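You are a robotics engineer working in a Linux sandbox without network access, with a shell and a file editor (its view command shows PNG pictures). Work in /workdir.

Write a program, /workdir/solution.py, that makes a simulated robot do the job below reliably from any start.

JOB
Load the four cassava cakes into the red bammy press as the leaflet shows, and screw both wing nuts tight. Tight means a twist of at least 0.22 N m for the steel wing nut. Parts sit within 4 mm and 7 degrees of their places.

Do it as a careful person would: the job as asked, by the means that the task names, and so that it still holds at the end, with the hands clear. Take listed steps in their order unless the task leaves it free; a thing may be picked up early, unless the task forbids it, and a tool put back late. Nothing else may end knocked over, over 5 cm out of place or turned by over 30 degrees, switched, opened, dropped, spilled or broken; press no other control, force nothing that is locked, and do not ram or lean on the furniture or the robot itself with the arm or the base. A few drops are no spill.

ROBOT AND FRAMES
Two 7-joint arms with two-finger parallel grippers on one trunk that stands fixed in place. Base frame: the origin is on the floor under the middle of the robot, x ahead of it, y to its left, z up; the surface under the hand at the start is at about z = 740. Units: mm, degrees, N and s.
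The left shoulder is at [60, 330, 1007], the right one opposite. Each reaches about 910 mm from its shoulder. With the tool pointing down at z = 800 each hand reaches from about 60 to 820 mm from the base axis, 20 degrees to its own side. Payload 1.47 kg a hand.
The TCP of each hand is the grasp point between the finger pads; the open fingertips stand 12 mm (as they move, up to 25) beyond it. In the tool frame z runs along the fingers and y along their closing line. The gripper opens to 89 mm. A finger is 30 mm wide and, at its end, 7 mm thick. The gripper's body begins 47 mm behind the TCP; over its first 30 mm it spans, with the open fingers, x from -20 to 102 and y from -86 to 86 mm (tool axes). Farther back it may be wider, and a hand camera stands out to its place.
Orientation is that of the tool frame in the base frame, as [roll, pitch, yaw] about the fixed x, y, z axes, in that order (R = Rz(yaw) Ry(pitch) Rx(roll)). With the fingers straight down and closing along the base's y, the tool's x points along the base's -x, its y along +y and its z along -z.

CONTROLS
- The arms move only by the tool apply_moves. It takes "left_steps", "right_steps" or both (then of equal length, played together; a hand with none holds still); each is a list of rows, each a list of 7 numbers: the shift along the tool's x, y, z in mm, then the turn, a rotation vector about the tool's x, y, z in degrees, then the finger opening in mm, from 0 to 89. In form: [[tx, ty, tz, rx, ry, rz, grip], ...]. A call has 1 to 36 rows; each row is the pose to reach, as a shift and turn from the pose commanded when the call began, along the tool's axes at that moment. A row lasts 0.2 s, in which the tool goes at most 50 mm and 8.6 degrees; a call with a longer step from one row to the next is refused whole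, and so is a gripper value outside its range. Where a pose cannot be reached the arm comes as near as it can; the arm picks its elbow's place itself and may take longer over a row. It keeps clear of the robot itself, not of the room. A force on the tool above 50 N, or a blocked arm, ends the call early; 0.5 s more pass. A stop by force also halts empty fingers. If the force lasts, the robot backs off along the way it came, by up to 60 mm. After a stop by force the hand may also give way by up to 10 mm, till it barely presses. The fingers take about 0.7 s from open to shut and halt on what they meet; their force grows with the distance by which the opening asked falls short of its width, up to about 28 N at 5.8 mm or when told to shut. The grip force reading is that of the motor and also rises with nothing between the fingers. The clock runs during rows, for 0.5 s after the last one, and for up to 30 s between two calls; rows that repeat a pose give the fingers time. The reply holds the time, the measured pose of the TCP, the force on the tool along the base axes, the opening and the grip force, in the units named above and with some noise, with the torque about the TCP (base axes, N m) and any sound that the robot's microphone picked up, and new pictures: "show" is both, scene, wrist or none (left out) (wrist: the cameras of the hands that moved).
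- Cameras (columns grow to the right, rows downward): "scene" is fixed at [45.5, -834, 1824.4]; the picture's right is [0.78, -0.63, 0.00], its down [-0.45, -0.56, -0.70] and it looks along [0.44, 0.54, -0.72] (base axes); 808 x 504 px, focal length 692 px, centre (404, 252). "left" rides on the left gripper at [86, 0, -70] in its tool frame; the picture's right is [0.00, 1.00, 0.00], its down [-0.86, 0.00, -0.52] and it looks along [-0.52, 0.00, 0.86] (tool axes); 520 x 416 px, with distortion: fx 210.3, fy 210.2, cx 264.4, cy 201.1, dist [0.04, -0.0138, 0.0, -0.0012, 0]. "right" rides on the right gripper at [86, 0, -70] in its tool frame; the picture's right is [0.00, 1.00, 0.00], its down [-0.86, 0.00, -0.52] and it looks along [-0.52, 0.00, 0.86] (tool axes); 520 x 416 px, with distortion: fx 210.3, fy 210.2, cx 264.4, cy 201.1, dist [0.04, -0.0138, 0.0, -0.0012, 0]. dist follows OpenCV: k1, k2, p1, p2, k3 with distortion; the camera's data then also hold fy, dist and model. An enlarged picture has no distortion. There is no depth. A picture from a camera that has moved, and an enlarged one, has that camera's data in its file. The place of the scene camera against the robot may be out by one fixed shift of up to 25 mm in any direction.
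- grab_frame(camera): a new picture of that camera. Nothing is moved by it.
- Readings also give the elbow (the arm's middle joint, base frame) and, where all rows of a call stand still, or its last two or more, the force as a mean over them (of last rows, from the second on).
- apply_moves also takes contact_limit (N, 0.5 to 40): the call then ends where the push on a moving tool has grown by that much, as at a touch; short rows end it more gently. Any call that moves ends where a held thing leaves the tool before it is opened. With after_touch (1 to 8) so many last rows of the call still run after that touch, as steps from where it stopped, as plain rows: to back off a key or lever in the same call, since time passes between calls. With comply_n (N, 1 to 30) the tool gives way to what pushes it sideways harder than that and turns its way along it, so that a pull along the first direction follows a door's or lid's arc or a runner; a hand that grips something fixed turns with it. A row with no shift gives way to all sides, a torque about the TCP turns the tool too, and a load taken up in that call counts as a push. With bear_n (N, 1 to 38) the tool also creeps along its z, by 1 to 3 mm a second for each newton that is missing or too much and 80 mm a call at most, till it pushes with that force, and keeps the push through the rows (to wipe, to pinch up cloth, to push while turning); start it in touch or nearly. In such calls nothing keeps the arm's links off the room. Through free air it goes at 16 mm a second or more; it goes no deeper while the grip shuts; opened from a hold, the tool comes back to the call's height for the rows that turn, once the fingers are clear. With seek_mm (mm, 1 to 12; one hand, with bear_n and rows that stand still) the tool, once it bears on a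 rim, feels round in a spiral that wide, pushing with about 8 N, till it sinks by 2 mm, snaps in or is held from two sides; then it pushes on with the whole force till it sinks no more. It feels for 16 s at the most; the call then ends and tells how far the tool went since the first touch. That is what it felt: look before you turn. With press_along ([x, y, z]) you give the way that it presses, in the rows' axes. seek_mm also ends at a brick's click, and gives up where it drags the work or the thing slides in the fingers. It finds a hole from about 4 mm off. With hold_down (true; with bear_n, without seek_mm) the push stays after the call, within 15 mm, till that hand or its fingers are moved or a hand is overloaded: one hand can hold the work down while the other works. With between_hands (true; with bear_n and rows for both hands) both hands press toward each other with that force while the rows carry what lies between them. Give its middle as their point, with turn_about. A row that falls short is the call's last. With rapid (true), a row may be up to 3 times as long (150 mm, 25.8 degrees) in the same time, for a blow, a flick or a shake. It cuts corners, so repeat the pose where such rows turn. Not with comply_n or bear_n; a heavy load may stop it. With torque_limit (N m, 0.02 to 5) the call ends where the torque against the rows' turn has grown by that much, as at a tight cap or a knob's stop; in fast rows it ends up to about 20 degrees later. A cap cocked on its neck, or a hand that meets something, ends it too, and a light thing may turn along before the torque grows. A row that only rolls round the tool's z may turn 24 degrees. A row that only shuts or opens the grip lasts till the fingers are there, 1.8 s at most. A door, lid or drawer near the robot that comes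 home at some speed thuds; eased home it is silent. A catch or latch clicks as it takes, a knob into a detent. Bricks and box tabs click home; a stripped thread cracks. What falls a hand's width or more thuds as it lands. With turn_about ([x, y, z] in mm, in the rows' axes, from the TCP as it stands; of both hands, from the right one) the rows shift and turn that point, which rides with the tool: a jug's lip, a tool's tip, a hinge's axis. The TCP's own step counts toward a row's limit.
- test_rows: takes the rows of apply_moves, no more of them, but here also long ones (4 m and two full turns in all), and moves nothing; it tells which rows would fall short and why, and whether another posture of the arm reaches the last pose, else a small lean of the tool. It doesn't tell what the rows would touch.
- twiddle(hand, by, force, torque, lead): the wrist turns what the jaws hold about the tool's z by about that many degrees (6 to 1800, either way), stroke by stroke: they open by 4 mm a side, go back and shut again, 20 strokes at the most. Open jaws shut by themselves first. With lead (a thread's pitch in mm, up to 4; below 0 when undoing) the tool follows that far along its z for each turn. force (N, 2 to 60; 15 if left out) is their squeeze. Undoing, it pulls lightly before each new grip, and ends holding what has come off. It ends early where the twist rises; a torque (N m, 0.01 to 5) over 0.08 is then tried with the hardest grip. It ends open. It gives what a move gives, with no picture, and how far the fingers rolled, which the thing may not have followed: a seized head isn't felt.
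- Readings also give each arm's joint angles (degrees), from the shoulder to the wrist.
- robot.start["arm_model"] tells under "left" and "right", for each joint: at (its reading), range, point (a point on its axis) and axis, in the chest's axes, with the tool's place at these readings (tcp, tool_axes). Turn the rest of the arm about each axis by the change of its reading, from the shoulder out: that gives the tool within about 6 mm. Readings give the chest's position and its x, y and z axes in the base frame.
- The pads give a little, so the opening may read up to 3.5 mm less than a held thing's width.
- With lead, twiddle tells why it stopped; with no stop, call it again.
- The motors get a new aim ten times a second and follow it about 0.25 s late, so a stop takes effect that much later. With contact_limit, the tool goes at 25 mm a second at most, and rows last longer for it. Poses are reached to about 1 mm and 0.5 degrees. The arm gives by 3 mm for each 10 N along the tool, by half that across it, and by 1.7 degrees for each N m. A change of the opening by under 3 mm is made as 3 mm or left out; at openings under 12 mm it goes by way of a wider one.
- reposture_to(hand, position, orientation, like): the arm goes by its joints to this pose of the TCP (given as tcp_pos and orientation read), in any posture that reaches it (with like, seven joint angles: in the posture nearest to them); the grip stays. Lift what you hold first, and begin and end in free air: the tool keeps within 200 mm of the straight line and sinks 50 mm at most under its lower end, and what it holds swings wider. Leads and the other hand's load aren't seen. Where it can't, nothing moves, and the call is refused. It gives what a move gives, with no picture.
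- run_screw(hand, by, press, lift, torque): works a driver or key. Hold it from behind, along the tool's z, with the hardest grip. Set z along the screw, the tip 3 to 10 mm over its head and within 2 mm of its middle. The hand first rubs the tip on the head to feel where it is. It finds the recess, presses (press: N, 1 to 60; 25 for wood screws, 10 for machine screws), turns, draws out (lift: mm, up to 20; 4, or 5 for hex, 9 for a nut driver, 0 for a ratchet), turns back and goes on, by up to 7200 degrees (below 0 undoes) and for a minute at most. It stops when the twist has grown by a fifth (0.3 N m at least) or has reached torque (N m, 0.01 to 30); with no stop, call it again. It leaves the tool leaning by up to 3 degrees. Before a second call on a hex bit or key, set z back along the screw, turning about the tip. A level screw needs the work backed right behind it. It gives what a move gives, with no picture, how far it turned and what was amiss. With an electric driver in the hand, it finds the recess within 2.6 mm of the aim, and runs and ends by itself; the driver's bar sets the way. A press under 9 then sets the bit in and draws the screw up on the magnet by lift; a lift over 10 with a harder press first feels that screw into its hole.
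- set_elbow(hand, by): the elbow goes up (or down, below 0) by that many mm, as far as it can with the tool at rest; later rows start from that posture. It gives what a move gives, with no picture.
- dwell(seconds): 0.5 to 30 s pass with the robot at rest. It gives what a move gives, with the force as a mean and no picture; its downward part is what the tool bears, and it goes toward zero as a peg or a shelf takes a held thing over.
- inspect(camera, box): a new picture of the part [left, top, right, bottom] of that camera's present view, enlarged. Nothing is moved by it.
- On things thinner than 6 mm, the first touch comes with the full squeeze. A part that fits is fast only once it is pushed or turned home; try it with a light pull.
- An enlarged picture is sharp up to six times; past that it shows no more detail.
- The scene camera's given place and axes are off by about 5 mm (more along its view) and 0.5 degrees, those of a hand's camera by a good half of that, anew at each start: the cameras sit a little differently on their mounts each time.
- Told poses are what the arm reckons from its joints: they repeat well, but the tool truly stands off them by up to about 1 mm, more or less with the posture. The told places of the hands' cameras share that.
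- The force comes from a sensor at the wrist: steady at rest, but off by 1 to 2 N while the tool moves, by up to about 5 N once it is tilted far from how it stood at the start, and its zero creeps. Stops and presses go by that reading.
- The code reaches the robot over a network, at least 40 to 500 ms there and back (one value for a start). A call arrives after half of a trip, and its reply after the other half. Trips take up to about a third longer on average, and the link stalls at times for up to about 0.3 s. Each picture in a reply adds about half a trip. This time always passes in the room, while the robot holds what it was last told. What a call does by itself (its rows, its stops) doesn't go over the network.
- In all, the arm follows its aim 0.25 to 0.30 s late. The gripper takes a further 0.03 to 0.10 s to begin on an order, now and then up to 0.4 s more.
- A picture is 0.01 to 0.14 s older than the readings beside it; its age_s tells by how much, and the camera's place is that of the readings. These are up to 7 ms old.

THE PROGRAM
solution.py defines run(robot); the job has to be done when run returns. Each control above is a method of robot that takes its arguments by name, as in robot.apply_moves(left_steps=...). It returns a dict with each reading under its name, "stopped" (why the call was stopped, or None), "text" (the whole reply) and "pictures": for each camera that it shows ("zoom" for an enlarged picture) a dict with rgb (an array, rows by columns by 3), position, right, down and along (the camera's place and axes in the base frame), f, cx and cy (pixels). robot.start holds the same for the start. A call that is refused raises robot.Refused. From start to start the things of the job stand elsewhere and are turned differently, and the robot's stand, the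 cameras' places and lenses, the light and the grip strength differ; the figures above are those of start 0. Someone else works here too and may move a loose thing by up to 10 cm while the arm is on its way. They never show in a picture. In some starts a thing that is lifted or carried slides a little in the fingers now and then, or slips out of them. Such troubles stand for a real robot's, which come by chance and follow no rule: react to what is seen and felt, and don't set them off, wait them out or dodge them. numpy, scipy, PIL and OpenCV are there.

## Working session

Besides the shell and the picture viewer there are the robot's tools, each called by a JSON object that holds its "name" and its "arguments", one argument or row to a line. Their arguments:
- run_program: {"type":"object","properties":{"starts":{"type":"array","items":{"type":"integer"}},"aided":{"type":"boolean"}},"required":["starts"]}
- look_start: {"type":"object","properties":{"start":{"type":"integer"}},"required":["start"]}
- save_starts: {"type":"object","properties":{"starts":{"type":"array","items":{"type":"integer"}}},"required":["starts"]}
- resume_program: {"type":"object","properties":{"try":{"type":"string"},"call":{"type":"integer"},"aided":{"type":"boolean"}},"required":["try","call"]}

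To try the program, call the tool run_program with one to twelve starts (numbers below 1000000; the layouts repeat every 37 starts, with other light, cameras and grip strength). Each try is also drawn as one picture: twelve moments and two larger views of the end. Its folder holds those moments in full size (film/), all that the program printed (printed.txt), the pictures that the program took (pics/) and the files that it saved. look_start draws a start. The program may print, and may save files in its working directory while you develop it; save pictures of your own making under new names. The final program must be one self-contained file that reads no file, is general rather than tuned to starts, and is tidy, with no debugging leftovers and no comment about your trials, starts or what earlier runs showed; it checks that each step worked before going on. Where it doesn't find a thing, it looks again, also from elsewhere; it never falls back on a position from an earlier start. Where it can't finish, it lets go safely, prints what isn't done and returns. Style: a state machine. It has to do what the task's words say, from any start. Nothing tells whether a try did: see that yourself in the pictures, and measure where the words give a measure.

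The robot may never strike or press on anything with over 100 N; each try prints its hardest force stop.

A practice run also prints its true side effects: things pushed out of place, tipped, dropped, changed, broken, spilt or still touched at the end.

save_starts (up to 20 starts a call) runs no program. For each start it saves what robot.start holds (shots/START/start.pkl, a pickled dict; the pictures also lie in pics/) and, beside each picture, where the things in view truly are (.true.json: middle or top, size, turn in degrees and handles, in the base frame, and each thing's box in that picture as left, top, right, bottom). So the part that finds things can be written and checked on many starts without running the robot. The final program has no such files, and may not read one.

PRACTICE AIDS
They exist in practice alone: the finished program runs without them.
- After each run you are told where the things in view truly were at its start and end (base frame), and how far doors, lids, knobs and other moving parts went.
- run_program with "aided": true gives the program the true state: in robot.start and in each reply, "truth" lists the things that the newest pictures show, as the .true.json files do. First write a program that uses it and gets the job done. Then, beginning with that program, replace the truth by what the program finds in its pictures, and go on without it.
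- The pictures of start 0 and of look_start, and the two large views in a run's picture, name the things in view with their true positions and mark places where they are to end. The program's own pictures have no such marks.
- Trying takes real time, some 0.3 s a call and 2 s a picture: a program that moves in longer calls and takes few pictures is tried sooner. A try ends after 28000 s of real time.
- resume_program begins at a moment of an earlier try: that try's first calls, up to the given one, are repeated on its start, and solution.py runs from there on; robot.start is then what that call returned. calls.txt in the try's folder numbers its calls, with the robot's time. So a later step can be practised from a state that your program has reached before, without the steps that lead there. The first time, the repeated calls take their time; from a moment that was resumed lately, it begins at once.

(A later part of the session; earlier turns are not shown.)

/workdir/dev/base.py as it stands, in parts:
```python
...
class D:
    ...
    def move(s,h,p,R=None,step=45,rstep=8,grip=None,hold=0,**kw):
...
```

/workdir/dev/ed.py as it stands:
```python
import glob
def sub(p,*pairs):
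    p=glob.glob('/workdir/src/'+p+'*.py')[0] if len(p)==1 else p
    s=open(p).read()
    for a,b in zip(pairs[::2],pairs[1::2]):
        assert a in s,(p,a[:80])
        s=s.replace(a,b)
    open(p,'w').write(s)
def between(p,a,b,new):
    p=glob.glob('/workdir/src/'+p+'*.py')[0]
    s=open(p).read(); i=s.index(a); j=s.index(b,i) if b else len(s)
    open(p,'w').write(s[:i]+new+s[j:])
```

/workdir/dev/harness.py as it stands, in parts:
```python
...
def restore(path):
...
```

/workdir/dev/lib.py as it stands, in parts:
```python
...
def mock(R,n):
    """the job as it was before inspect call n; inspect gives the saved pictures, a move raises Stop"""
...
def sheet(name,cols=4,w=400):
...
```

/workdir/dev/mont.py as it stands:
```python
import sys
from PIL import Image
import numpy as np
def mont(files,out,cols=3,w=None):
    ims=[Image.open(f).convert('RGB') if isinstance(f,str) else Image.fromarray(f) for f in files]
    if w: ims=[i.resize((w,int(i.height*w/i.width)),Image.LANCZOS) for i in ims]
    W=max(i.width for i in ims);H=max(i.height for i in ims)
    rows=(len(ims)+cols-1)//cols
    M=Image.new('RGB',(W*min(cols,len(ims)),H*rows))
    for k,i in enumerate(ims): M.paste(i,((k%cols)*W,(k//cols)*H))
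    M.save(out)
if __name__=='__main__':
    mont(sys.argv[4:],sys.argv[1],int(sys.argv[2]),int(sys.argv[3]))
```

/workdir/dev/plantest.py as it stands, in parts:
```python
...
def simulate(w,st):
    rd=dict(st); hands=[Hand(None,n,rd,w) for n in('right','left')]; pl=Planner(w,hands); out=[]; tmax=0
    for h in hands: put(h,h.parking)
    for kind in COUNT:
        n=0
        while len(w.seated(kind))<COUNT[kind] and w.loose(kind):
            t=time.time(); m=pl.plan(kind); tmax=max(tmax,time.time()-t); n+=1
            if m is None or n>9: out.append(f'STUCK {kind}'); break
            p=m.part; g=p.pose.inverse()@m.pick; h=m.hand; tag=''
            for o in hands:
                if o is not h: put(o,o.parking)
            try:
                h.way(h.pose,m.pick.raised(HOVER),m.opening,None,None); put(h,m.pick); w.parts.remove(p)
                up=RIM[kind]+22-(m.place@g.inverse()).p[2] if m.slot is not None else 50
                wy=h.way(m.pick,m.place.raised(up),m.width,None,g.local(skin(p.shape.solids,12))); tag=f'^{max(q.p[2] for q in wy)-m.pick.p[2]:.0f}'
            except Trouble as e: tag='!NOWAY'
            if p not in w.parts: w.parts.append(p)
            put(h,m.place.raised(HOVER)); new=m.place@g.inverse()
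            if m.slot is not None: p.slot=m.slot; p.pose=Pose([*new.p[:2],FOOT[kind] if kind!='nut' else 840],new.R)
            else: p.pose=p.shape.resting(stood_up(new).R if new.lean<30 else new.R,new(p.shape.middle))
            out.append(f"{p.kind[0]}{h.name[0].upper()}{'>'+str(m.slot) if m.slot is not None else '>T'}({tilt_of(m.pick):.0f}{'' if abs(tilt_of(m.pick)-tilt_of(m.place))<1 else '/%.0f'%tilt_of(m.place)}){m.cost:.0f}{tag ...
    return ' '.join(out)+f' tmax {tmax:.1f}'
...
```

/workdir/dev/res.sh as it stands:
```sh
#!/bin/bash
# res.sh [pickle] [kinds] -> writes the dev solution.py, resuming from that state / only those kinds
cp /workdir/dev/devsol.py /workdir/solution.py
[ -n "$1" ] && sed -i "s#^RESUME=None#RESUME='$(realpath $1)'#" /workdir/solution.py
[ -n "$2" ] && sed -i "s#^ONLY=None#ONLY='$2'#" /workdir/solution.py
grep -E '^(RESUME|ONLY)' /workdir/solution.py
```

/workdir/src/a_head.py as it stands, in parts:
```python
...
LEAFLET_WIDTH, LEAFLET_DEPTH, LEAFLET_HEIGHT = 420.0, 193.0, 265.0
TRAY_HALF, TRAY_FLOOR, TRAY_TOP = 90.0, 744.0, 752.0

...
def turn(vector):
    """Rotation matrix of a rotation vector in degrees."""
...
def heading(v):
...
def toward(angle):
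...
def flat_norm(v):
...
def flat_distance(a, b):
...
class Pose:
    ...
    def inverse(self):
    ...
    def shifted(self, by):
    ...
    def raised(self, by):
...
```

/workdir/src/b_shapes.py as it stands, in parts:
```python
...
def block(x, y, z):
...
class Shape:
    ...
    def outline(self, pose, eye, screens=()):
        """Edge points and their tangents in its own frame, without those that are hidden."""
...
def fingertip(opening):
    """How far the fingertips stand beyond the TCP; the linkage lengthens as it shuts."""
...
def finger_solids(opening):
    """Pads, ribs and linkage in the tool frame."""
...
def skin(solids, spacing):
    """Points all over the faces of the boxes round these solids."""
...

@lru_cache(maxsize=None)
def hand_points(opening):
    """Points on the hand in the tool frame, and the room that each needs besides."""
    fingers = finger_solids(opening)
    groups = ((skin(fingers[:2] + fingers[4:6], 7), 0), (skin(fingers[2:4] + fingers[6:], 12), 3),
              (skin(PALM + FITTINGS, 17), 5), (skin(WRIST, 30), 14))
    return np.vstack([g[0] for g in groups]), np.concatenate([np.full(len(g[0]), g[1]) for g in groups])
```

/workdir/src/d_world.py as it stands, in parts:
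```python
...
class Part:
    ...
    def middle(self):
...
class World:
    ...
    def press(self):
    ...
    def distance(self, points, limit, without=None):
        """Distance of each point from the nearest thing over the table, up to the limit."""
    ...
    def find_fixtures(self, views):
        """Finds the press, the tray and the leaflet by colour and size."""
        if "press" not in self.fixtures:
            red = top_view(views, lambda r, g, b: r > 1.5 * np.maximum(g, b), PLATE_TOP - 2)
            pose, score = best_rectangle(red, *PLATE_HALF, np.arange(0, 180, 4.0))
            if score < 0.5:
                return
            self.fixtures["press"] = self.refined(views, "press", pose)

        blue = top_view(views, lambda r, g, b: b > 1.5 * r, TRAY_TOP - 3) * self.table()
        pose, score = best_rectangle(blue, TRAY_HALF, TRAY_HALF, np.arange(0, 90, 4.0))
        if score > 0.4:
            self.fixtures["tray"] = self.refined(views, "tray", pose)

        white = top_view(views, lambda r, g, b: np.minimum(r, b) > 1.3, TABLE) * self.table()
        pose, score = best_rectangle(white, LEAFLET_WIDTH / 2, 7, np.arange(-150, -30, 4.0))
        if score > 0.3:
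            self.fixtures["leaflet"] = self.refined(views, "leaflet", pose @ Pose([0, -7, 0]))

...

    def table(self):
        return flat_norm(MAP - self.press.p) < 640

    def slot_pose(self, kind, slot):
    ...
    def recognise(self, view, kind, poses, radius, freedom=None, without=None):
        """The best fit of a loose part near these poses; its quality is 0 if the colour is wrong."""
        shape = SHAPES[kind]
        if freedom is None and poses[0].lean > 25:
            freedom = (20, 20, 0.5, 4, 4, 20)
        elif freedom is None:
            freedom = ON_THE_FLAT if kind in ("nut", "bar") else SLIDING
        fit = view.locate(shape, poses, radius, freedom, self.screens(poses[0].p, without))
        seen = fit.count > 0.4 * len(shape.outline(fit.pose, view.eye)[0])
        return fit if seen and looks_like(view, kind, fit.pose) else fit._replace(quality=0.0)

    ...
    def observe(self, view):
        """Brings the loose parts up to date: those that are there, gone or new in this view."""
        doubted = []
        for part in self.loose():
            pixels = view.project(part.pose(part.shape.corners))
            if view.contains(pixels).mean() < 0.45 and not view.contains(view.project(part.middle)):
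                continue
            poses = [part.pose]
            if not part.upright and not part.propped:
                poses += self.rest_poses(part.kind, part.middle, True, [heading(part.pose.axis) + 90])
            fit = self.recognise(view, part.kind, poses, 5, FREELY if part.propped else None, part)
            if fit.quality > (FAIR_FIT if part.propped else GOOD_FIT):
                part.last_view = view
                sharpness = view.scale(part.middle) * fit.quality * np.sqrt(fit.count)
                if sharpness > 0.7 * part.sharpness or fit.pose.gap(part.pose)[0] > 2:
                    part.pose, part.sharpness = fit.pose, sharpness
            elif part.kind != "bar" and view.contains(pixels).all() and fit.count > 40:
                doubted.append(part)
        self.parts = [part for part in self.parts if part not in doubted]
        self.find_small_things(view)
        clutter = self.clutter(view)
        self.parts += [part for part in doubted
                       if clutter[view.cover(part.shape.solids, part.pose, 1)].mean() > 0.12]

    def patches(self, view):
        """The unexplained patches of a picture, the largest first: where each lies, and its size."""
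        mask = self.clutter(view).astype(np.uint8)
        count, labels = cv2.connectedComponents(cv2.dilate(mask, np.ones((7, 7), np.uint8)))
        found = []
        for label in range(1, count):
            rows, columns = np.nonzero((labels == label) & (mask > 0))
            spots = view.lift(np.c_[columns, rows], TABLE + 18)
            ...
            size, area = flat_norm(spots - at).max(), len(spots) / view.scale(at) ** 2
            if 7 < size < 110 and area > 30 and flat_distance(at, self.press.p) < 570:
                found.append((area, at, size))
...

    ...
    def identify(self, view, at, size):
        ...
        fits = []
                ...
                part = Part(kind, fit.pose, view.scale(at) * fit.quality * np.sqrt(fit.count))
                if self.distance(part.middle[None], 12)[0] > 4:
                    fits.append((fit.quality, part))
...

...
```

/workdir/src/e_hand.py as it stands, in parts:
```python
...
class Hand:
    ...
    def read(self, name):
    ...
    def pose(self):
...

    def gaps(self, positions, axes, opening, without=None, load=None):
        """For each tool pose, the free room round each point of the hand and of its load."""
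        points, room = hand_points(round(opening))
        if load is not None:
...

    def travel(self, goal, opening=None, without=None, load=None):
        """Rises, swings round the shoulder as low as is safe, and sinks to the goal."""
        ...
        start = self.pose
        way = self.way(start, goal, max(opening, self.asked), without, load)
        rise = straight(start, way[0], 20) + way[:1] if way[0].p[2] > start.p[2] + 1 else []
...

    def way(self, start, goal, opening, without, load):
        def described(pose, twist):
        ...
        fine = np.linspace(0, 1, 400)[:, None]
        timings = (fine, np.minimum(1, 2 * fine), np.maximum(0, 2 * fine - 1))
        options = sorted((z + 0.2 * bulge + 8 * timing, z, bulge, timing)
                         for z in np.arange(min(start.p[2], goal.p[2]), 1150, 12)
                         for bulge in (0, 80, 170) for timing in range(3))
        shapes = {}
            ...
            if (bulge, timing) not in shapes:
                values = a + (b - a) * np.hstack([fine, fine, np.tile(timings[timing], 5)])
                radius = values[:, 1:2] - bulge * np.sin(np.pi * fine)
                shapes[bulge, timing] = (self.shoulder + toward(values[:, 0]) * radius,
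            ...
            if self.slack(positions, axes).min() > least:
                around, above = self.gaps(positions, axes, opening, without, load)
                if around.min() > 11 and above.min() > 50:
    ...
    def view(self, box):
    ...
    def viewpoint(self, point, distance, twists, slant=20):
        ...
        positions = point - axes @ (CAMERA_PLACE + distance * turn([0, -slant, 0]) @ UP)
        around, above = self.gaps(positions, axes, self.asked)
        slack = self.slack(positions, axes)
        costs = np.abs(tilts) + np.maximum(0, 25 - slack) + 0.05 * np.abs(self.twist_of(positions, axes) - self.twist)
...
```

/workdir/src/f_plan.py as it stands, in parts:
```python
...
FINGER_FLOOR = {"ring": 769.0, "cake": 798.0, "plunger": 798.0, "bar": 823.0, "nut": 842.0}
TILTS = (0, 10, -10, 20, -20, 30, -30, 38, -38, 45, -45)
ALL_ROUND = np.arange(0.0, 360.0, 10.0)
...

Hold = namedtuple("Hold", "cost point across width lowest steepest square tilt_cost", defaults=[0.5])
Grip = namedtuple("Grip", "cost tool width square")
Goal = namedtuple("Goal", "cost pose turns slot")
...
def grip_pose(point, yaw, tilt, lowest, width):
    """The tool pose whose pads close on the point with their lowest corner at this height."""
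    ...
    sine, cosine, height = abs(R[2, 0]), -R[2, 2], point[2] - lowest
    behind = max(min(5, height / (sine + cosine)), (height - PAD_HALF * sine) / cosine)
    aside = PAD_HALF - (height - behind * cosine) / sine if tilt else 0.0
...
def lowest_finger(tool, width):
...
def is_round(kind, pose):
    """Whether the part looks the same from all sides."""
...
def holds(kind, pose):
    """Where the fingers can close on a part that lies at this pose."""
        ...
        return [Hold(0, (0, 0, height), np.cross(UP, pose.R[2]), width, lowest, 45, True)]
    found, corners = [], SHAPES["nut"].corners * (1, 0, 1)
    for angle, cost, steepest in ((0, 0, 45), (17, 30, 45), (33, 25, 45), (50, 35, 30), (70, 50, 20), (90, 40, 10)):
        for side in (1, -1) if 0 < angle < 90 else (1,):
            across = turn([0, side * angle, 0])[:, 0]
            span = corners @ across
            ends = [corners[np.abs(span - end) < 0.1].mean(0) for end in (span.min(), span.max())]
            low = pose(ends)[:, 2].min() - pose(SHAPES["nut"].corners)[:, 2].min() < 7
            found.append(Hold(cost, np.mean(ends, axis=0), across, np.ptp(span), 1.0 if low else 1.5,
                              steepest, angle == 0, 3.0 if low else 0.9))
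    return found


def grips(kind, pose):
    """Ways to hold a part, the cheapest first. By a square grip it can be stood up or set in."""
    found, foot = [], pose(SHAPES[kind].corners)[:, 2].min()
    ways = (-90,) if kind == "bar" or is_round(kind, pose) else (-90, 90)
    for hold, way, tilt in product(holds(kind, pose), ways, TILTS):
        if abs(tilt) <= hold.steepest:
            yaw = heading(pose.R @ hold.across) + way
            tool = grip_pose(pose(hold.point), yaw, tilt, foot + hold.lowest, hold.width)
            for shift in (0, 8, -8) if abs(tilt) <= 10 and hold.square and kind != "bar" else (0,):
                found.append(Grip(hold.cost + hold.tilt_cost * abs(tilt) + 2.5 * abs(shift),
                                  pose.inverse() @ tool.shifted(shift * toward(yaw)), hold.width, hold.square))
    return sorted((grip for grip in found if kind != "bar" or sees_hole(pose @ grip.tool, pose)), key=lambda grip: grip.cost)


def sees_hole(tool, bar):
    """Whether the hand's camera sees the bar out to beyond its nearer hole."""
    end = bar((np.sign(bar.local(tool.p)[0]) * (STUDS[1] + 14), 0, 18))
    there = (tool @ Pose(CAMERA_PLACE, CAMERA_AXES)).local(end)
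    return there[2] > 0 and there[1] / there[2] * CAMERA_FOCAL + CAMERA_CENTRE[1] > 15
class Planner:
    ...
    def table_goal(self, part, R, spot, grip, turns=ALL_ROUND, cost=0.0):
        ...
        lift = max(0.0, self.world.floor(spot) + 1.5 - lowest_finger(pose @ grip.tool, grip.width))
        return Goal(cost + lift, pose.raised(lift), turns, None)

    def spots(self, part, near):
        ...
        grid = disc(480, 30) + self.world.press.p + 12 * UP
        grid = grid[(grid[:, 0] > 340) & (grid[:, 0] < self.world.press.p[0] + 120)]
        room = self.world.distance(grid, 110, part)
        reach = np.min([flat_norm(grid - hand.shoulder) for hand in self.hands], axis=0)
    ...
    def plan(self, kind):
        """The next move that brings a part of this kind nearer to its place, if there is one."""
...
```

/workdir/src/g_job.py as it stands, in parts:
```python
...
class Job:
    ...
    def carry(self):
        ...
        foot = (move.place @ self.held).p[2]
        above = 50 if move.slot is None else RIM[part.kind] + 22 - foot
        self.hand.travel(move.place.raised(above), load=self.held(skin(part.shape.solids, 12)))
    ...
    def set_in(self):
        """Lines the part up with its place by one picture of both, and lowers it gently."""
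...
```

View /workdir/view/a.png

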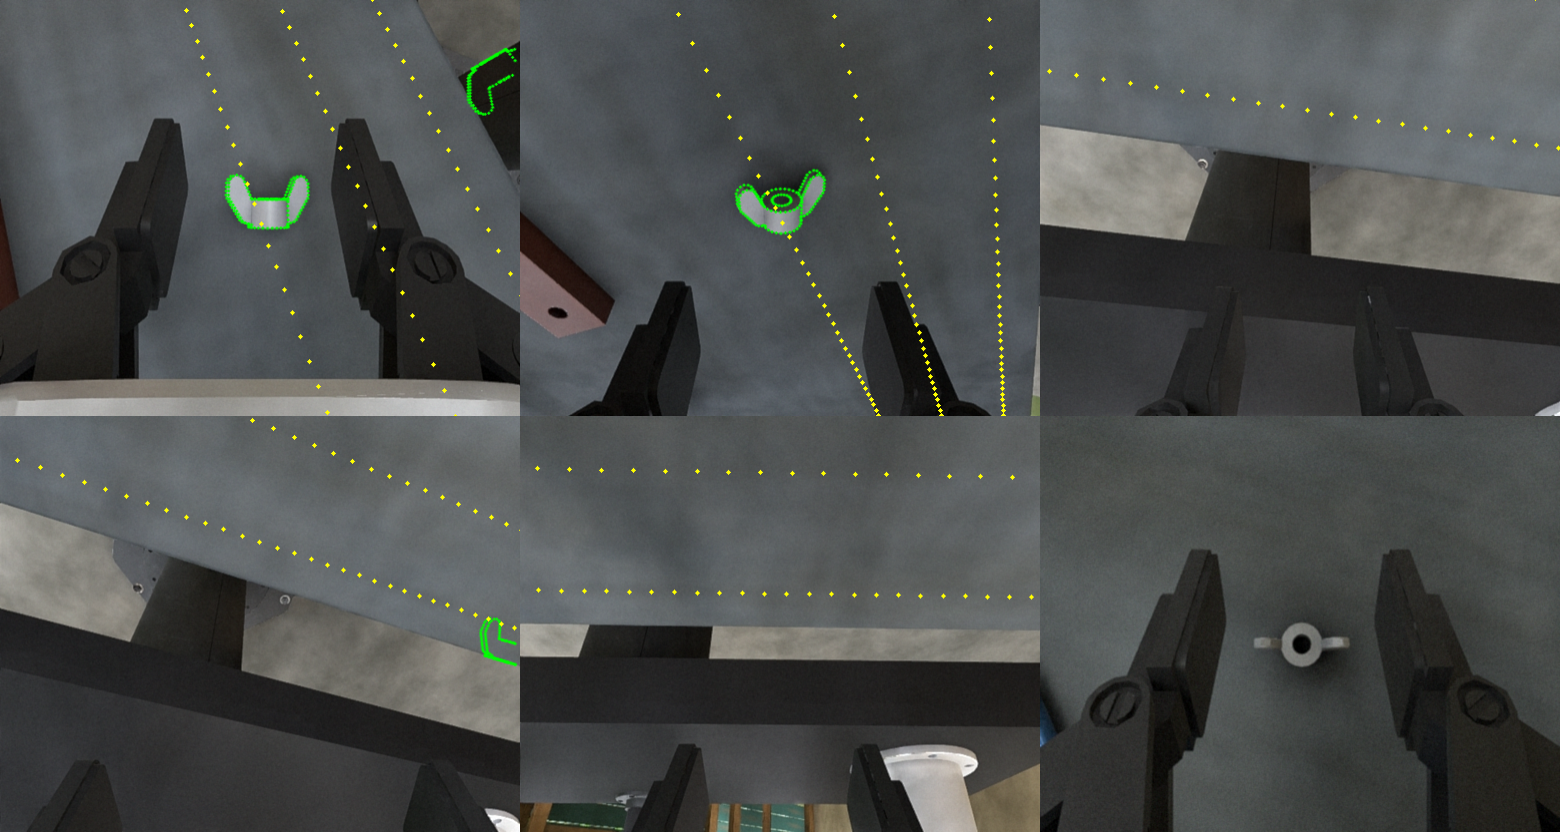

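```bash
cd /workdir; python - <<'E'
import sys; sys.path.insert(0,'dev')
from ed import *
sub('a','''TRAY_HALF, TRAY_FLOOR''','''# How far from the press, ahead and to the sides, things can stand on the table.
WORKPLACE = np.array([355.0, 585.0])
TRAY_HALF, TRAY_FLOOR''')
sub('b','''@lru_cache(maxsize=None)
def hand_points(opening):
    """Points on the hand in the tool frame, and the room that each needs besides."""
    fingers = finger_solids(opening)
    groups = ((skin(fingers[:2] + fingers[4:6], 7), 0),''','''@lru_cache(maxsize=None)
def hand_points(opening, swept):
    """Points on the hand in the tool frame, and the room that each needs besides.

    With swept, they include the room through which the fingers shut.
    """
    fingers = finger_solids(opening)
    between = [block((-PAD_HALF, PAD_HALF), (-opening / 2, opening / 2), (0, fingertip(18)))] * swept
    groups = ((skin(fingers[:2] + fingers[4:6] + between, 7), 0),''')
sub('e','''    def gaps(self, positions, axes, opening, without=None, load=None):''','''    def gaps(self, positions, axes, opening, without=None, load=None, swept=False):''',
'hand_points(round(opening))','hand_points(round(opening), swept)',
'''around, above = self.gaps(positions, axes, opening, without, load)''','''around, above = self.gaps(positions, axes, opening, load=load, swept=True)''',
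'''        around, above = self.gaps(positions, axes, self.asked)
''','''        around, above = self.gaps(positions, axes, 89, swept=True)
''','def travel(self, goal, opening=None, without=None, load=None):','def travel(self, goal, opening=None, load=None):',
'max(opening, self.asked), without, load)','max(opening, self.read("opening")), load)','def way(self, start, goal, opening, without, load):','def way(self, start, goal, opening, load):',
'''        timings = (fine, np.minimum(1, 2 * fine), np.maximum(0, 2 * fine - 1))
''','''        early, late, first, middle, last = (np.clip(n * fine - k, 0, 1) for n, k in ((2, 0), (2, 1), (3, 0), (3, 1), (3, 2)))
        # When the twist changes, when the old tilt goes and when the new one comes.
        timings = ((fine, fine, fine), (early, early, early), (late, late, late), (middle, first, last))
''','for timing in range(3))','for timing in range(len(timings)))',
'''                values = a + (b - a) * np.hstack([fine, fine, np.tile(timings[timing], 5)])
''','''                twisted, gone, come = timings[timing]
                values = (a * (1 - np.hstack([fine, fine, twisted, *[gone] * 4]))
                          + b * np.hstack([fine, fine, twisted, *[come] * 4]))
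''')
sub('d','''    def table(self):
        return flat_norm(MAP - self.press.p) < 640
''','''    def on_table(self, points, margin=0.0):
        return (np.abs(points - self.press.p)[..., :2] < WORKPLACE - margin).all(-1)
''','self.table()','self.on_table(MAP, -10)','''area > 30 and flat_distance(at, self.press.p) < 570:''','''area > 30 and self.on_table(at):''',
'''        seen = fit.count > 0.4 * len(shape.outline(fit.pose, view.eye)[0])
''','''        seen = fit.count > (0.4 if without else 0.6) * len(shape.outline(fit.pose, view.eye)[0])
''','''poses, 5, FREELY if part.propped''','''poses, 10, FREELY if part.propped''',
'''                if self.distance(part.middle[None], 12)[0] > 4:''','''                if self.distance(part.middle[None], 12)[0] > 4 and self.on_table(part.middle):''')
sub('f','''        grid = grid[(grid[:, 0] > 340) & (grid[:, 0] < self.world.press.p[0] + 120)]
''','''        grid = grid[self.world.on_table(grid, 70) & (grid[:, 0] > 340) & (grid[:, 0] < self.world.press.p[0] + 120)]
''','TILTS = (0, 10,','TILTS = (0, 5, -5, 10,',
'''Hold = namedtuple("Hold", "cost point across width lowest steepest square tilt_cost", defaults=[0.5])
''','''Hold = namedtuple("Hold", "cost point across width lowest steepest square tilt_cost", defaults=[0.5])
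''','''    behind = max(min(5, height / (sine + cosine)),''','''    behind = max(min(5, 0.65 * height, height / (sine + cosine)),''')
between('f','''    found, corners = [], SHAPES["nut"].corners * (1, 0, 1)''','def sees_hole','''    found, corners = [], SHAPES["nut"].corners * (1, 0, 1)
    foot = pose(SHAPES["nut"].corners)[:, 2].min()
    for angle, cost, steepest in ((0, 0, 45), (17, 30, 45), (33, 25, 45), (50, 35, 30), (70, 50, 20), (90, 40, 10)):
        for side in (1, -1) if 0 < angle < 90 else (1,):
            across = turn([0, side * angle, 0])[:, 0]
            span = corners @ across
            ends = np.array([corners[np.abs(span - end) < 0.1].mean(0) for end in (span.min(), span.max())])
            heights = pose(ends)[:, 2] - foot
            # A wing that lies on the table is caught only with the fingertips right down on it.
            low = heights.min() < 7
            point = ends.mean(0) - pose.R[2] * (heights.mean() - max(4.2, heights.min()))
            found.append(Hold(cost, point, across, np.ptp(span), 0.2 if low else 1.5, steepest, angle == 0, 2.5 if low else 0.9))
    return found


def grips(kind, pose):
    """Ways to hold a part, the cheapest first. By a square grip it can be stood up or set in."""
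    found, foot = [], pose(SHAPES[kind].corners)[:, 2].min()
    ways = (-90,) if kind == "bar" or is_round(kind, pose) else (-90, 90)
    for hold, way, tilt in product(holds(kind, pose), ways, TILTS):
        if abs(tilt) <= hold.steepest:
            yaw, cost = heading(pose.R @ hold.across) + way, hold.tilt_cost * abs(tilt)
            tool = grip_pose(pose(hold.point), yaw, tilt, foot + hold.lowest, hold.width)
            for shift in (0, 8, -8) if cost < 10 and hold.square and kind != "bar" else (0,):
                found.append(Grip(hold.cost + cost + 2.5 * abs(shift),
                                  pose.inverse() @ tool.shifted(shift * toward(yaw)), hold.width, hold.square))
    return sorted((grip for grip in found if kind != "bar" or sees_hole(pose @ grip.tool, pose)), key=lambda grip: grip.cost)


''')
sub('f','return Goal(cost + lift, pose.raised(lift), turns, None)','return Goal(cost + 2 * lift, pose.raised(lift), turns, None)')
sub('dev/plantest.py','m.opening,None,None)','m.opening,None)','m.width,None,g.local','m.width,g.local')
E
cat > tmp_a.py <<'E'
exec(open('dev/lib.py').read())
for R,n in (('runs/021_start54',79),('runs/021_start56',77),('runs/021_start46',36)):
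    job=harness.restore(f'{R}/st/{n:03d}_fetch.pkl')[0]; h=job.move.hand; g=job.move.pick.raised(HOVER)
    t=time.time(); w=h.way(h.pose,g,max(h.asked,job.move.opening),None); print(len(w),max(p.p[2] for p in w),min(p.p[2] for p in w),time.time()-t)
for R,n in (('runs/021_start51',60),('runs/021_start50',63),('runs/021_start50',140),('runs/021_start51',191)):
    job=harness.restore(f'{R}/st/{n:03d}_choose.pkl')[0]; job.planner.spoilt=[]; t=time.time(); job.world.parts=[p for p in job.world.parts if p.kind!='nut' or (p.middle[0]>300 and p.middle[1]>-400)]
    m=job.planner.plan('nut'); held=m.pick.inverse()@m.part.pose; new=m.place@held
    print(round(m.cost),round(m.part.pose.lean),'tilt',round(180-m.pick.lean),round(180-m.place.lean),'lean',round(new.lean),'drop',new(m.part.shape.corners)[:,2].min()-740,'tips',held([[19.75,0,16.5],[-19.75,0,16.5]])-(0,0,fingertip(m.width)),'low',lowest_finger(m.pick,m.width),round(time.time()-t,1))
R='runs/021_start50'; job=mock(R,43)
try: job.set_in()
except Stop: pass
sheet('a',1,700)
E
python tmp_a.py
```

```text
38 838.2392018850854 829.2 0.015763521194458008
38 838.2392163626344 828.0 0.012617826461791992
19 878.0 838.0721148368267 0.08574414253234863
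55 91 tilt 5 58 lean 28 drop 0.0 tips [[ -1.   -18.56 -14.01]
 [  0.18  18.56  -0.57]] low 740.253735351425 0.1
44 90 tilt 5 57 lean 28 drop 0.0 tips [[ -1.02 -18.51 -14.24]
 [  0.18  18.51  -0.51]] low 740.1964656692978 0.1
147 123 tilt 38 57 lean 28 drop 7.946237992113652 tips [[ 12.02 -19.75  -3.26]
 [ 11.52  19.75  -3.91]] low 739.6875543313831 0.1
41 123 tilt 0 33 lean 90 drop 5.498539233882525 tips [[  0.    19.75  -5.22]
 [  0.   -19.75  -5.06]] low 739.9670381834696 1.2
    held 0.82 130 [-0.92  0.75  0.66] lean 0.3
    target 0.59 88 [-0.45 -0.32 -0.4 ]
```

View /workdir/view/a.png

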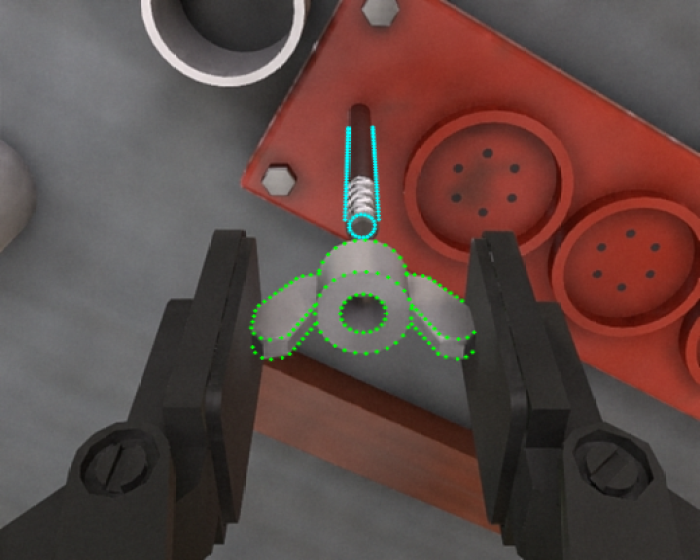

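```bash
cd /workdir; python - <<'E'
import sys; sys.path.insert(0,'dev')
from ed import *
sub('g','RIM[part.kind] + 22 - foot','RIM[part.kind] + 26 - foot')
E
dev/res.sh "" nut
```

```text
RESUME=None
ONLY='nut'
```

{"name": "run_program", "arguments": {
  "starts": [51,50,46,49,48,88],
  "aided": true
}}

```text
start 51: the program ran to its end; ended at 489 s after 212 calls; force stops 0; side effects: none; picture: runs/022_start51/film.png
truly, at the start (base frame, mm): press ring middle [713.0, 216.0, 758.0], turned -165.0 degrees; cassava cake middle [570.0, -549.0, 755.0], turned -73.0 degrees; wooden plunger middle [536.0, 49.0, 760.0], turned 29.0 degrees; press ring middle [402.0, 27.0, 758.0], turned 123.0 degrees; cassava cake middle [593.0, -625.0, 755.0], turned -73.0 degrees; wooden plunger middle [667.0, -91.0, 760.0], turned -104.0 degrees; press ring middle [554.0, 149.0, 758.0], turned -126.0 degrees; cassava cake middle [647.0, -526.0, 755.0], turned -73.0 degrees; wooden plunger middle [700.0, -243.0, 760.0], turned -60.0 degrees; press ring middle [702.0, 23.0, 758.0], turned -84.0 degrees; cassava cake middle [670.0, -602.0, 755.0], turned -73.0 degrees; wooden plunger middle [676.0, -334.0, 760.0], turned -121.0 degrees; press bar middle [439.0, -228.0, 749.0], turned 65.0 degrees; steel wing nut middle [768.0, 100.0, 749.0], turned 128.0 degrees; steel wing nut middle [495.0, -471.0, 749.0], turned -128.0 degrees
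truly, at the end (base frame, mm): press ring middle [713.0, 216.0, 758.0], turned -165.0 degrees; cassava cake middle [570.0, -549.0, 755.0], turned -73.0 degrees; wooden plunger middle [536.0, 49.0, 760.0], turned 29.0 degrees; press ring middle [402.0, 27.0, 758.0], turned 123.0 degrees; cassava cake middle [593.0, -625.0, 755.0], turned -73.0 degrees; wooden plunger middle [667.0, -91.0, 760.0], turned -104.0 degrees; press ring middle [554.0, 149.0, 758.0], turned -126.0 degrees; cassava cake middle [647.0, -526.0, 755.0], turned -73.0 degrees; wooden plunger middle [700.0, -243.0, 760.0], turned -60.0 degrees; press ring middle [702.0, 23.0, 758.0], turned -84.0 degrees; cassava cake middle [670.0, -602.0, 755.0], turned -73.0 degrees; wooden plunger middle [676.0, -334.0, 760.0], turned -121.0 degrees; press bar middle [439.0, -228.0, 749.0], turned 65.0 degrees; steel wing nut middle [593.0, -59.0, 859.0], turned 0.0 degrees; steel wing nut middle [593.0, -365.0, 858.0], turned -150.0 degrees; blue enamel tray middle [620.0, -576.0, 746.0], turned -73.0 degrees
Step 'fetch' did not work out: the fingers missed the nut
Step 'fetch' did not work out: the fingers missed the nut
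Step 'fetch' did not work out: the fingers missed the nut
Step 'fetch' did not work out: the fingers missed the nut
Step 'carry' did not work out: stopped in row 3 (right hand): the held thing left the tool; the commanded pose is now the measured one
Step 'carry' did not work out: stopped in row 3 (right hand): the held thing left the tool; the commanded pose is now the measured one
Step 'fetch' did not work out: the fingers missed the nut
Step 'carry' did not work out: stopped in row 3 (right hand): the held thing left the tool; the commanded pose is now the measured one
left []
real 415 350 calls 212

start 50: the program ran to its end; ended at 364 s after 145 calls; force stops 1, the hardest at 50 N; side effects: none; picture: runs/022_start50/film.png
truly, at the start (base frame, mm): press ring middle [553.0, 128.0, 758.0], turned 90.0 degrees; cassava cake middle [695.0, -472.0, 755.0], turned -73.0 degrees; wooden plunger middle [764.0, 28.0, 760.0], turned 131.0 degrees; press ring middle [707.0, 274.0, 758.0], turned 65.0 degrees; cassava cake middle [718.0, -549.0, 755.0], turned -73.0 degrees; wooden plunger middle [748.0, 179.0, 760.0], turned 32.0 degrees; press ring middle [611.0, 208.0, 758.0], turned 18.0 degrees; cassava cake middle [771.0, -449.0, 755.0], turned -73.0 degrees; wooden plunger middle [781.0, -100.0, 760.0], turned -74.0 degrees; press ring middle [677.0, 69.0, 758.0], turned 77.0 degrees; cassava cake middle [795.0, -525.0, 755.0], turned -73.0 degrees; wooden plunger middle [743.0, -236.0, 760.0], turned -112.0 degrees; press bar middle [532.0, -153.0, 749.0], turned -89.0 degrees; steel wing nut middle [854.0, 146.0, 749.0], turned 38.0 degrees; steel wing nut middle [779.0, -326.0, 751.0], turned -90.0 degrees
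truly, at the end (base frame, mm): press ring middle [553.0, 128.0, 758.0], turned 90.0 degrees; cassava cake middle [695.0, -472.0, 755.0], turned -73.0 degrees; wooden plunger middle [764.0, 28.0, 760.0], turned 131.0 degrees; press ring middle [707.0, 274.0, 758.0], turned 65.0 degrees; cassava cake middle [718.0, -549.0, 755.0], turned -73.0 degrees; wooden plunger middle [748.0, 179.0, 760.0], turned 32.0 degrees; press ring middle [611.0, 208.0, 758.0], turned 18.0 degrees; cassava cake middle [771.0, -449.0, 755.0], turned -73.0 degrees; wooden plunger middle [781.0, -100.0, 760.0], turned -74.0 degrees; press ring middle [677.0, 69.0, 758.0], turned 77.0 degrees; cassava cake middle [795.0, -525.0, 755.0], turned -73.0 degrees; wooden plunger middle [743.0, -236.0, 760.0], turned -112.0 degrees; press bar middle [532.0, -153.0, 749.0], turned -89.0 degrees; steel wing nut middle [664.0, 12.0, 859.0], turned 99.0 degrees; steel wing nut middle [664.0, -294.0, 858.0], turned -90.0 degrees; leaflet middle [961.0, -139.0, 873.0], turned -90.0 degrees
Step 'fetch' did not work out: the fingers missed the nut
Step 'fetch' did not work out: the fingers missed the nut
Step 'fetch' did not work out: the fingers missed the nut
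Step 'fetch' did not work out: the fingers missed the nut
Step 'fetch' did not work out: the fingers missed the nut
left []
real 311 248 calls 145

start 46: the program ran to its end; ended at 231 s after 100 calls; force stops 0; side effects: none; picture: runs/022_start46/film.png
truly, at the start (base frame, mm): press ring middle [556.0, 304.0, 758.0], turned 85.0 degrees; cassava cake middle [576.0, -426.0, 755.0], turned -66.0 degrees; wooden plunger middle [508.0, 120.0, 760.0], turned -107.0 degrees; press ring middle [608.0, 234.0, 758.0], turned 50.0 degrees; cassava cake middle [609.0, -499.0, 755.0], turned -66.0 degrees; wooden plunger middle [726.0, -59.0, 760.0], turned -106.0 degrees; press ring middle [668.0, 298.0, 758.0], turned 38.0 degrees; cassava cake middle [649.0, -393.0, 755.0], turned -66.0 degrees; wooden plunger middle [520.0, -227.0, 760.0], turned 120.0 degrees; press ring middle [704.0, 78.0, 758.0], turned -157.0 degrees; cassava cake middle [682.0, -466.0, 755.0], turned -66.0 degrees; wooden plunger middle [704.0, -230.0, 760.0], turned -95.0 degrees; press bar middle [441.0, -100.0, 749.0], turned 74.0 degrees; steel wing nut middle [683.0, 210.0, 749.0], turned -55.0 degrees; steel wing nut middle [749.0, -318.0, 749.0], turned 107.0 degrees
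truly, at the end (base frame, mm): press ring middle [556.0, 304.0, 758.0], turned 85.0 degrees; cassava cake middle [576.0, -426.0, 755.0], turned -66.0 degrees; wooden plunger middle [508.0, 120.0, 760.0], turned -107.0 degrees; press ring middle [608.0, 234.0, 758.0], turned 50.0 degrees; cassava cake middle [609.0, -499.0, 755.0], turned -66.0 degrees; wooden plunger middle [726.0, -59.0, 760.0], turned -106.0 degrees; press ring middle [668.0, 298.0, 758.0], turned 38.0 degrees; cassava cake middle [649.0, -393.0, 755.0], turned -66.0 degrees; wooden plunger middle [520.0, -227.0, 760.0], turned 120.0 degrees; press ring middle [704.0, 78.0, 758.0], turned -157.0 degrees; cassava cake middle [682.0, -466.0, 755.0], turned -66.0 degrees; wooden plunger middle [704.0, -230.0, 760.0], turned -95.0 degrees; press bar middle [441.0, -100.0, 749.0], turned 74.0 degrees; steel wing nut middle [628.0, -259.0, 858.0], turned -100.0 degrees; steel wing nut middle [628.0, 47.0, 859.0], turned 80.0 degrees; leaflet middle [929.0, -90.0, 873.0], turned -91.0 degrees
left []
real 223 165 calls 100

start 49: the program ran to its end; ended at 439 s after 195 calls; force stops 0; side effects: none; picture: runs/022_start49/film.png
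truly, at the start (base frame, mm): press ring middle [463.0, 174.0, 758.0], turned 41.0 degrees; cassava cake middle [529.0, -509.0, 755.0], turned -109.0 degrees; wooden plunger middle [664.0, -49.0, 760.0], turned -81.0 degrees; press ring middle [441.0, 62.0, 758.0], turned -56.0 degrees; cassava cake middle [504.0, -585.0, 755.0], turned -109.0 degrees; wooden plunger middle [675.0, -151.0, 760.0], turned -62.0 degrees; press ring middle [666.0, 145.0, 758.0], turned -111.0 degrees; cassava cake middle [605.0, -534.0, 755.0], turned -109.0 degrees; wooden plunger middle [721.0, -240.0, 760.0], turned -70.0 degrees; press ring middle [626.0, 40.0, 758.0], turned -43.0 degrees; cassava cake middle [579.0, -610.0, 755.0], turned -109.0 degrees; wooden plunger middle [669.0, -313.0, 760.0], turned -78.0 degrees; press bar middle [465.0, -233.0, 749.0], turned -100.0 degrees; steel wing nut middle [717.0, -4.0, 749.0], turned 65.0 degrees; steel wing nut middle [718.0, -396.0, 751.0], turned -82.0 degrees
truly, at the end (base frame, mm): press ring middle [463.0, 174.0, 758.0], turned 41.0 degrees; cassava cake middle [529.0, -509.0, 755.0], turned -109.0 degrees; wooden plunger middle [664.0, -49.0, 760.0], turned -81.0 degrees; press ring middle [441.0, 62.0, 758.0], turned -56.0 degrees; cassava cake middle [504.0, -585.0, 755.0], turned -109.0 degrees; wooden plunger middle [675.0, -151.0, 760.0], turned -62.0 degrees; press ring middle [666.0, 145.0, 758.0], turned -111.0 degrees; cassava cake middle [605.0, -534.0, 755.0], turned -109.0 degrees; wooden plunger middle [721.0, -240.0, 760.0], turned -70.0 degrees; press ring middle [626.0, 40.0, 758.0], turned -43.0 degrees; cassava cake middle [579.0, -610.0, 755.0], turned -109.0 degrees; wooden plunger middle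 [669.0, -313.0, 760.0], turned -78.0 degrees; press bar middle [465.0, -233.0, 749.0], turned -100.0 degrees; steel wing nut middle [593.0, -365.0, 858.0], turned 160.0 degrees; steel wing nut middle [593.0, -59.0, 859.0], turned -41.0 degrees; blue enamel tray middle [554.0, -559.0, 746.0], turned -109.0 degrees
Step 'fetch' did not work out: the fingers missed the nut
Step 'fetch' did not work out: the fingers missed the nut
Step 'fetch' did not work out: the fingers missed the nut
Step 'fetch' did not work out: the fingers missed the nut
Step 'fetch' did not work out: the fingers missed the nut
Step 'fetch' did not work out: the fingers missed the nut
left []
real 372 308 calls 195

start 48: the program ran to its end; ended at 295 s after 133 calls; force stops 0; side effects: none; picture: runs/022_start48/film.png
truly, at the start (base frame, mm): press ring middle [431.0, 262.0, 758.0], turned 8.0 degrees; cassava cake middle [558.0, -381.0, 755.0], turned -114.0 degrees; wooden plunger middle [799.0, 136.0, 760.0], turned 165.0 degrees; press ring middle [591.0, 166.0, 758.0], turned 109.0 degrees; cassava cake middle [526.0, -454.0, 755.0], turned -114.0 degrees; wooden plunger middle [685.0, -72.0, 760.0], turned -90.0 degrees; press ring middle [372.0, 52.0, 758.0], turned -40.0 degrees; cassava cake middle [632.0, -413.0, 755.0], turned -114.0 degrees; wooden plunger middle [681.0, -204.0, 760.0], turned -52.0 degrees; press ring middle [707.0, 74.0, 758.0], turned -95.0 degrees; cassava cake middle [599.0, -486.0, 755.0], turned -114.0 degrees; wooden plunger middle [663.0, -262.0, 760.0], turned -70.0 degrees; press bar middle [388.0, -177.0, 749.0], turned -59.0 degrees; steel wing nut middle [514.0, -105.0, 749.0], turned -6.0 degrees; steel wing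 nut middle [740.0, -351.0, 751.0], turned -80.0 degrees; blue enamel tray middle [579.0, -433.0, 746.0], turned -114.0 degrees
truly, at the end (base frame, mm): press ring middle [431.0, 262.0, 758.0], turned 8.0 degrees; cassava cake middle [558.0, -381.0, 755.0], turned -114.0 degrees; wooden plunger middle [799.0, 136.0, 760.0], turned 165.0 degrees; press ring middle [591.0, 166.0, 758.0], turned 109.0 degrees; cassava cake middle [526.0, -454.0, 755.0], turned -114.0 degrees; wooden plunger middle [685.0, -72.0, 760.0], turned -90.0 degrees; press ring middle [372.0, 52.0, 758.0], turned -40.0 degrees; cassava cake middle [632.0, -413.0, 755.0], turned -114.0 degrees; wooden plunger middle [681.0, -204.0, 760.0], turned -52.0 degrees; press ring middle [707.0, 74.0, 758.0], turned -95.0 degrees; cassava cake middle [599.0, -486.0, 755.0], turned -114.0 degrees; wooden plunger middle [663.0, -262.0, 760.0], turned -70.0 degrees; press bar middle [388.0, -177.0, 749.0], turned -59.0 degrees; steel wing nut middle [593.0, 12.0, 859.0], turned -60.0 degrees; steel wing nut middle [593.0, -294.0, 858.0], turned -59.0 degrees; leaflet middle [894.0, -140.0, 873.0], turned -91.0 degrees
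Step 'fetch' did not work out: the fingers missed the nut
Step 'fetch' did not work out: the fingers missed the nut
Step 'fetch' did not work out: the fingers missed the nut
left []
real 265 212 calls 133

start 88: the program ran to its end; ended at 419 s after 194 calls; force stops 0; side effects: none; picture: runs/022_start88/film.png
truly, at the start (base frame, mm): press ring middle [713.0, 216.0, 758.0], turned -165.0 degrees; cassava cake middle [570.0, -549.0, 755.0], turned -73.0 degrees; wooden plunger middle [536.0, 49.0, 760.0], turned 29.0 degrees; press ring middle [402.0, 27.0, 758.0], turned 123.0 degrees; cassava cake middle [593.0, -625.0, 755.0], turned -73.0 degrees; wooden plunger middle [667.0, -91.0, 760.0], turned -104.0 degrees; press ring middle [554.0, 149.0, 758.0], turned -126.0 degrees; cassava cake middle [647.0, -526.0, 755.0], turned -73.0 degrees; wooden plunger middle [700.0, -243.0, 760.0], turned -60.0 degrees; press ring middle [702.0, 23.0, 758.0], turned -84.0 degrees; cassava cake middle [670.0, -602.0, 755.0], turned -73.0 degrees; wooden plunger middle [676.0, -334.0, 760.0], turned -121.0 degrees; press bar middle [439.0, -228.0, 749.0], turned 65.0 degrees; steel wing nut middle [768.0, 100.0, 749.0], turned 128.0 degrees; steel wing nut middle [495.0, -471.0, 749.0], turned -128.0 degrees
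truly, at the end (base frame, mm): press ring middle [413.0, 148.0, 758.0], turned 170.0 degrees; cassava cake middle [570.0, -549.0, 755.0], turned -73.0 degrees; wooden plunger middle [536.0, 49.0, 760.0], turned 29.0 degrees; press ring middle [402.0, 27.0, 758.0], turned 123.0 degrees; cassava cake middle [593.0, -625.0, 755.0], turned -73.0 degrees; wooden plunger middle [667.0, -91.0, 760.0], turned -104.0 degrees; press ring middle [554.0, 149.0, 758.0], turned -126.0 degrees; cassava cake middle [647.0, -526.0, 755.0], turned -73.0 degrees; wooden plunger middle [700.0, -243.0, 760.0], turned -60.0 degrees; press ring middle [702.0, 23.0, 758.0], turned -84.0 degrees; cassava cake middle [670.0, -602.0, 755.0], turned -73.0 degrees; wooden plunger middle [676.0, -334.0, 760.0], turned -121.0 degrees; press bar middle [439.0, -228.0, 749.0], turned 65.0 degrees; steel wing nut middle [593.0, -59.0, 859.0], turned -30.0 degrees; steel wing nut middle [593.0, -365.0, 858.0], turned -140.0 degrees; blue enamel tray middle [620.0, -576.0, 746.0], turned -73.0 degrees
Step 'fetch' did not work out: the fingers missed the nut
Step 'fetch' did not work out: the fingers missed the nut
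Step 'fetch' did not work out: the fingers missed the nut
Step 'fetch' did not work out: the fingers missed the nut
Step 'fetch' did not work out: the fingers missed the nut
Step 'carry' did not work out: stopped in row 5 (left hand): the held thing left the tool; the commanded pose is now the measured one
left []
real 378 291 calls 194
```

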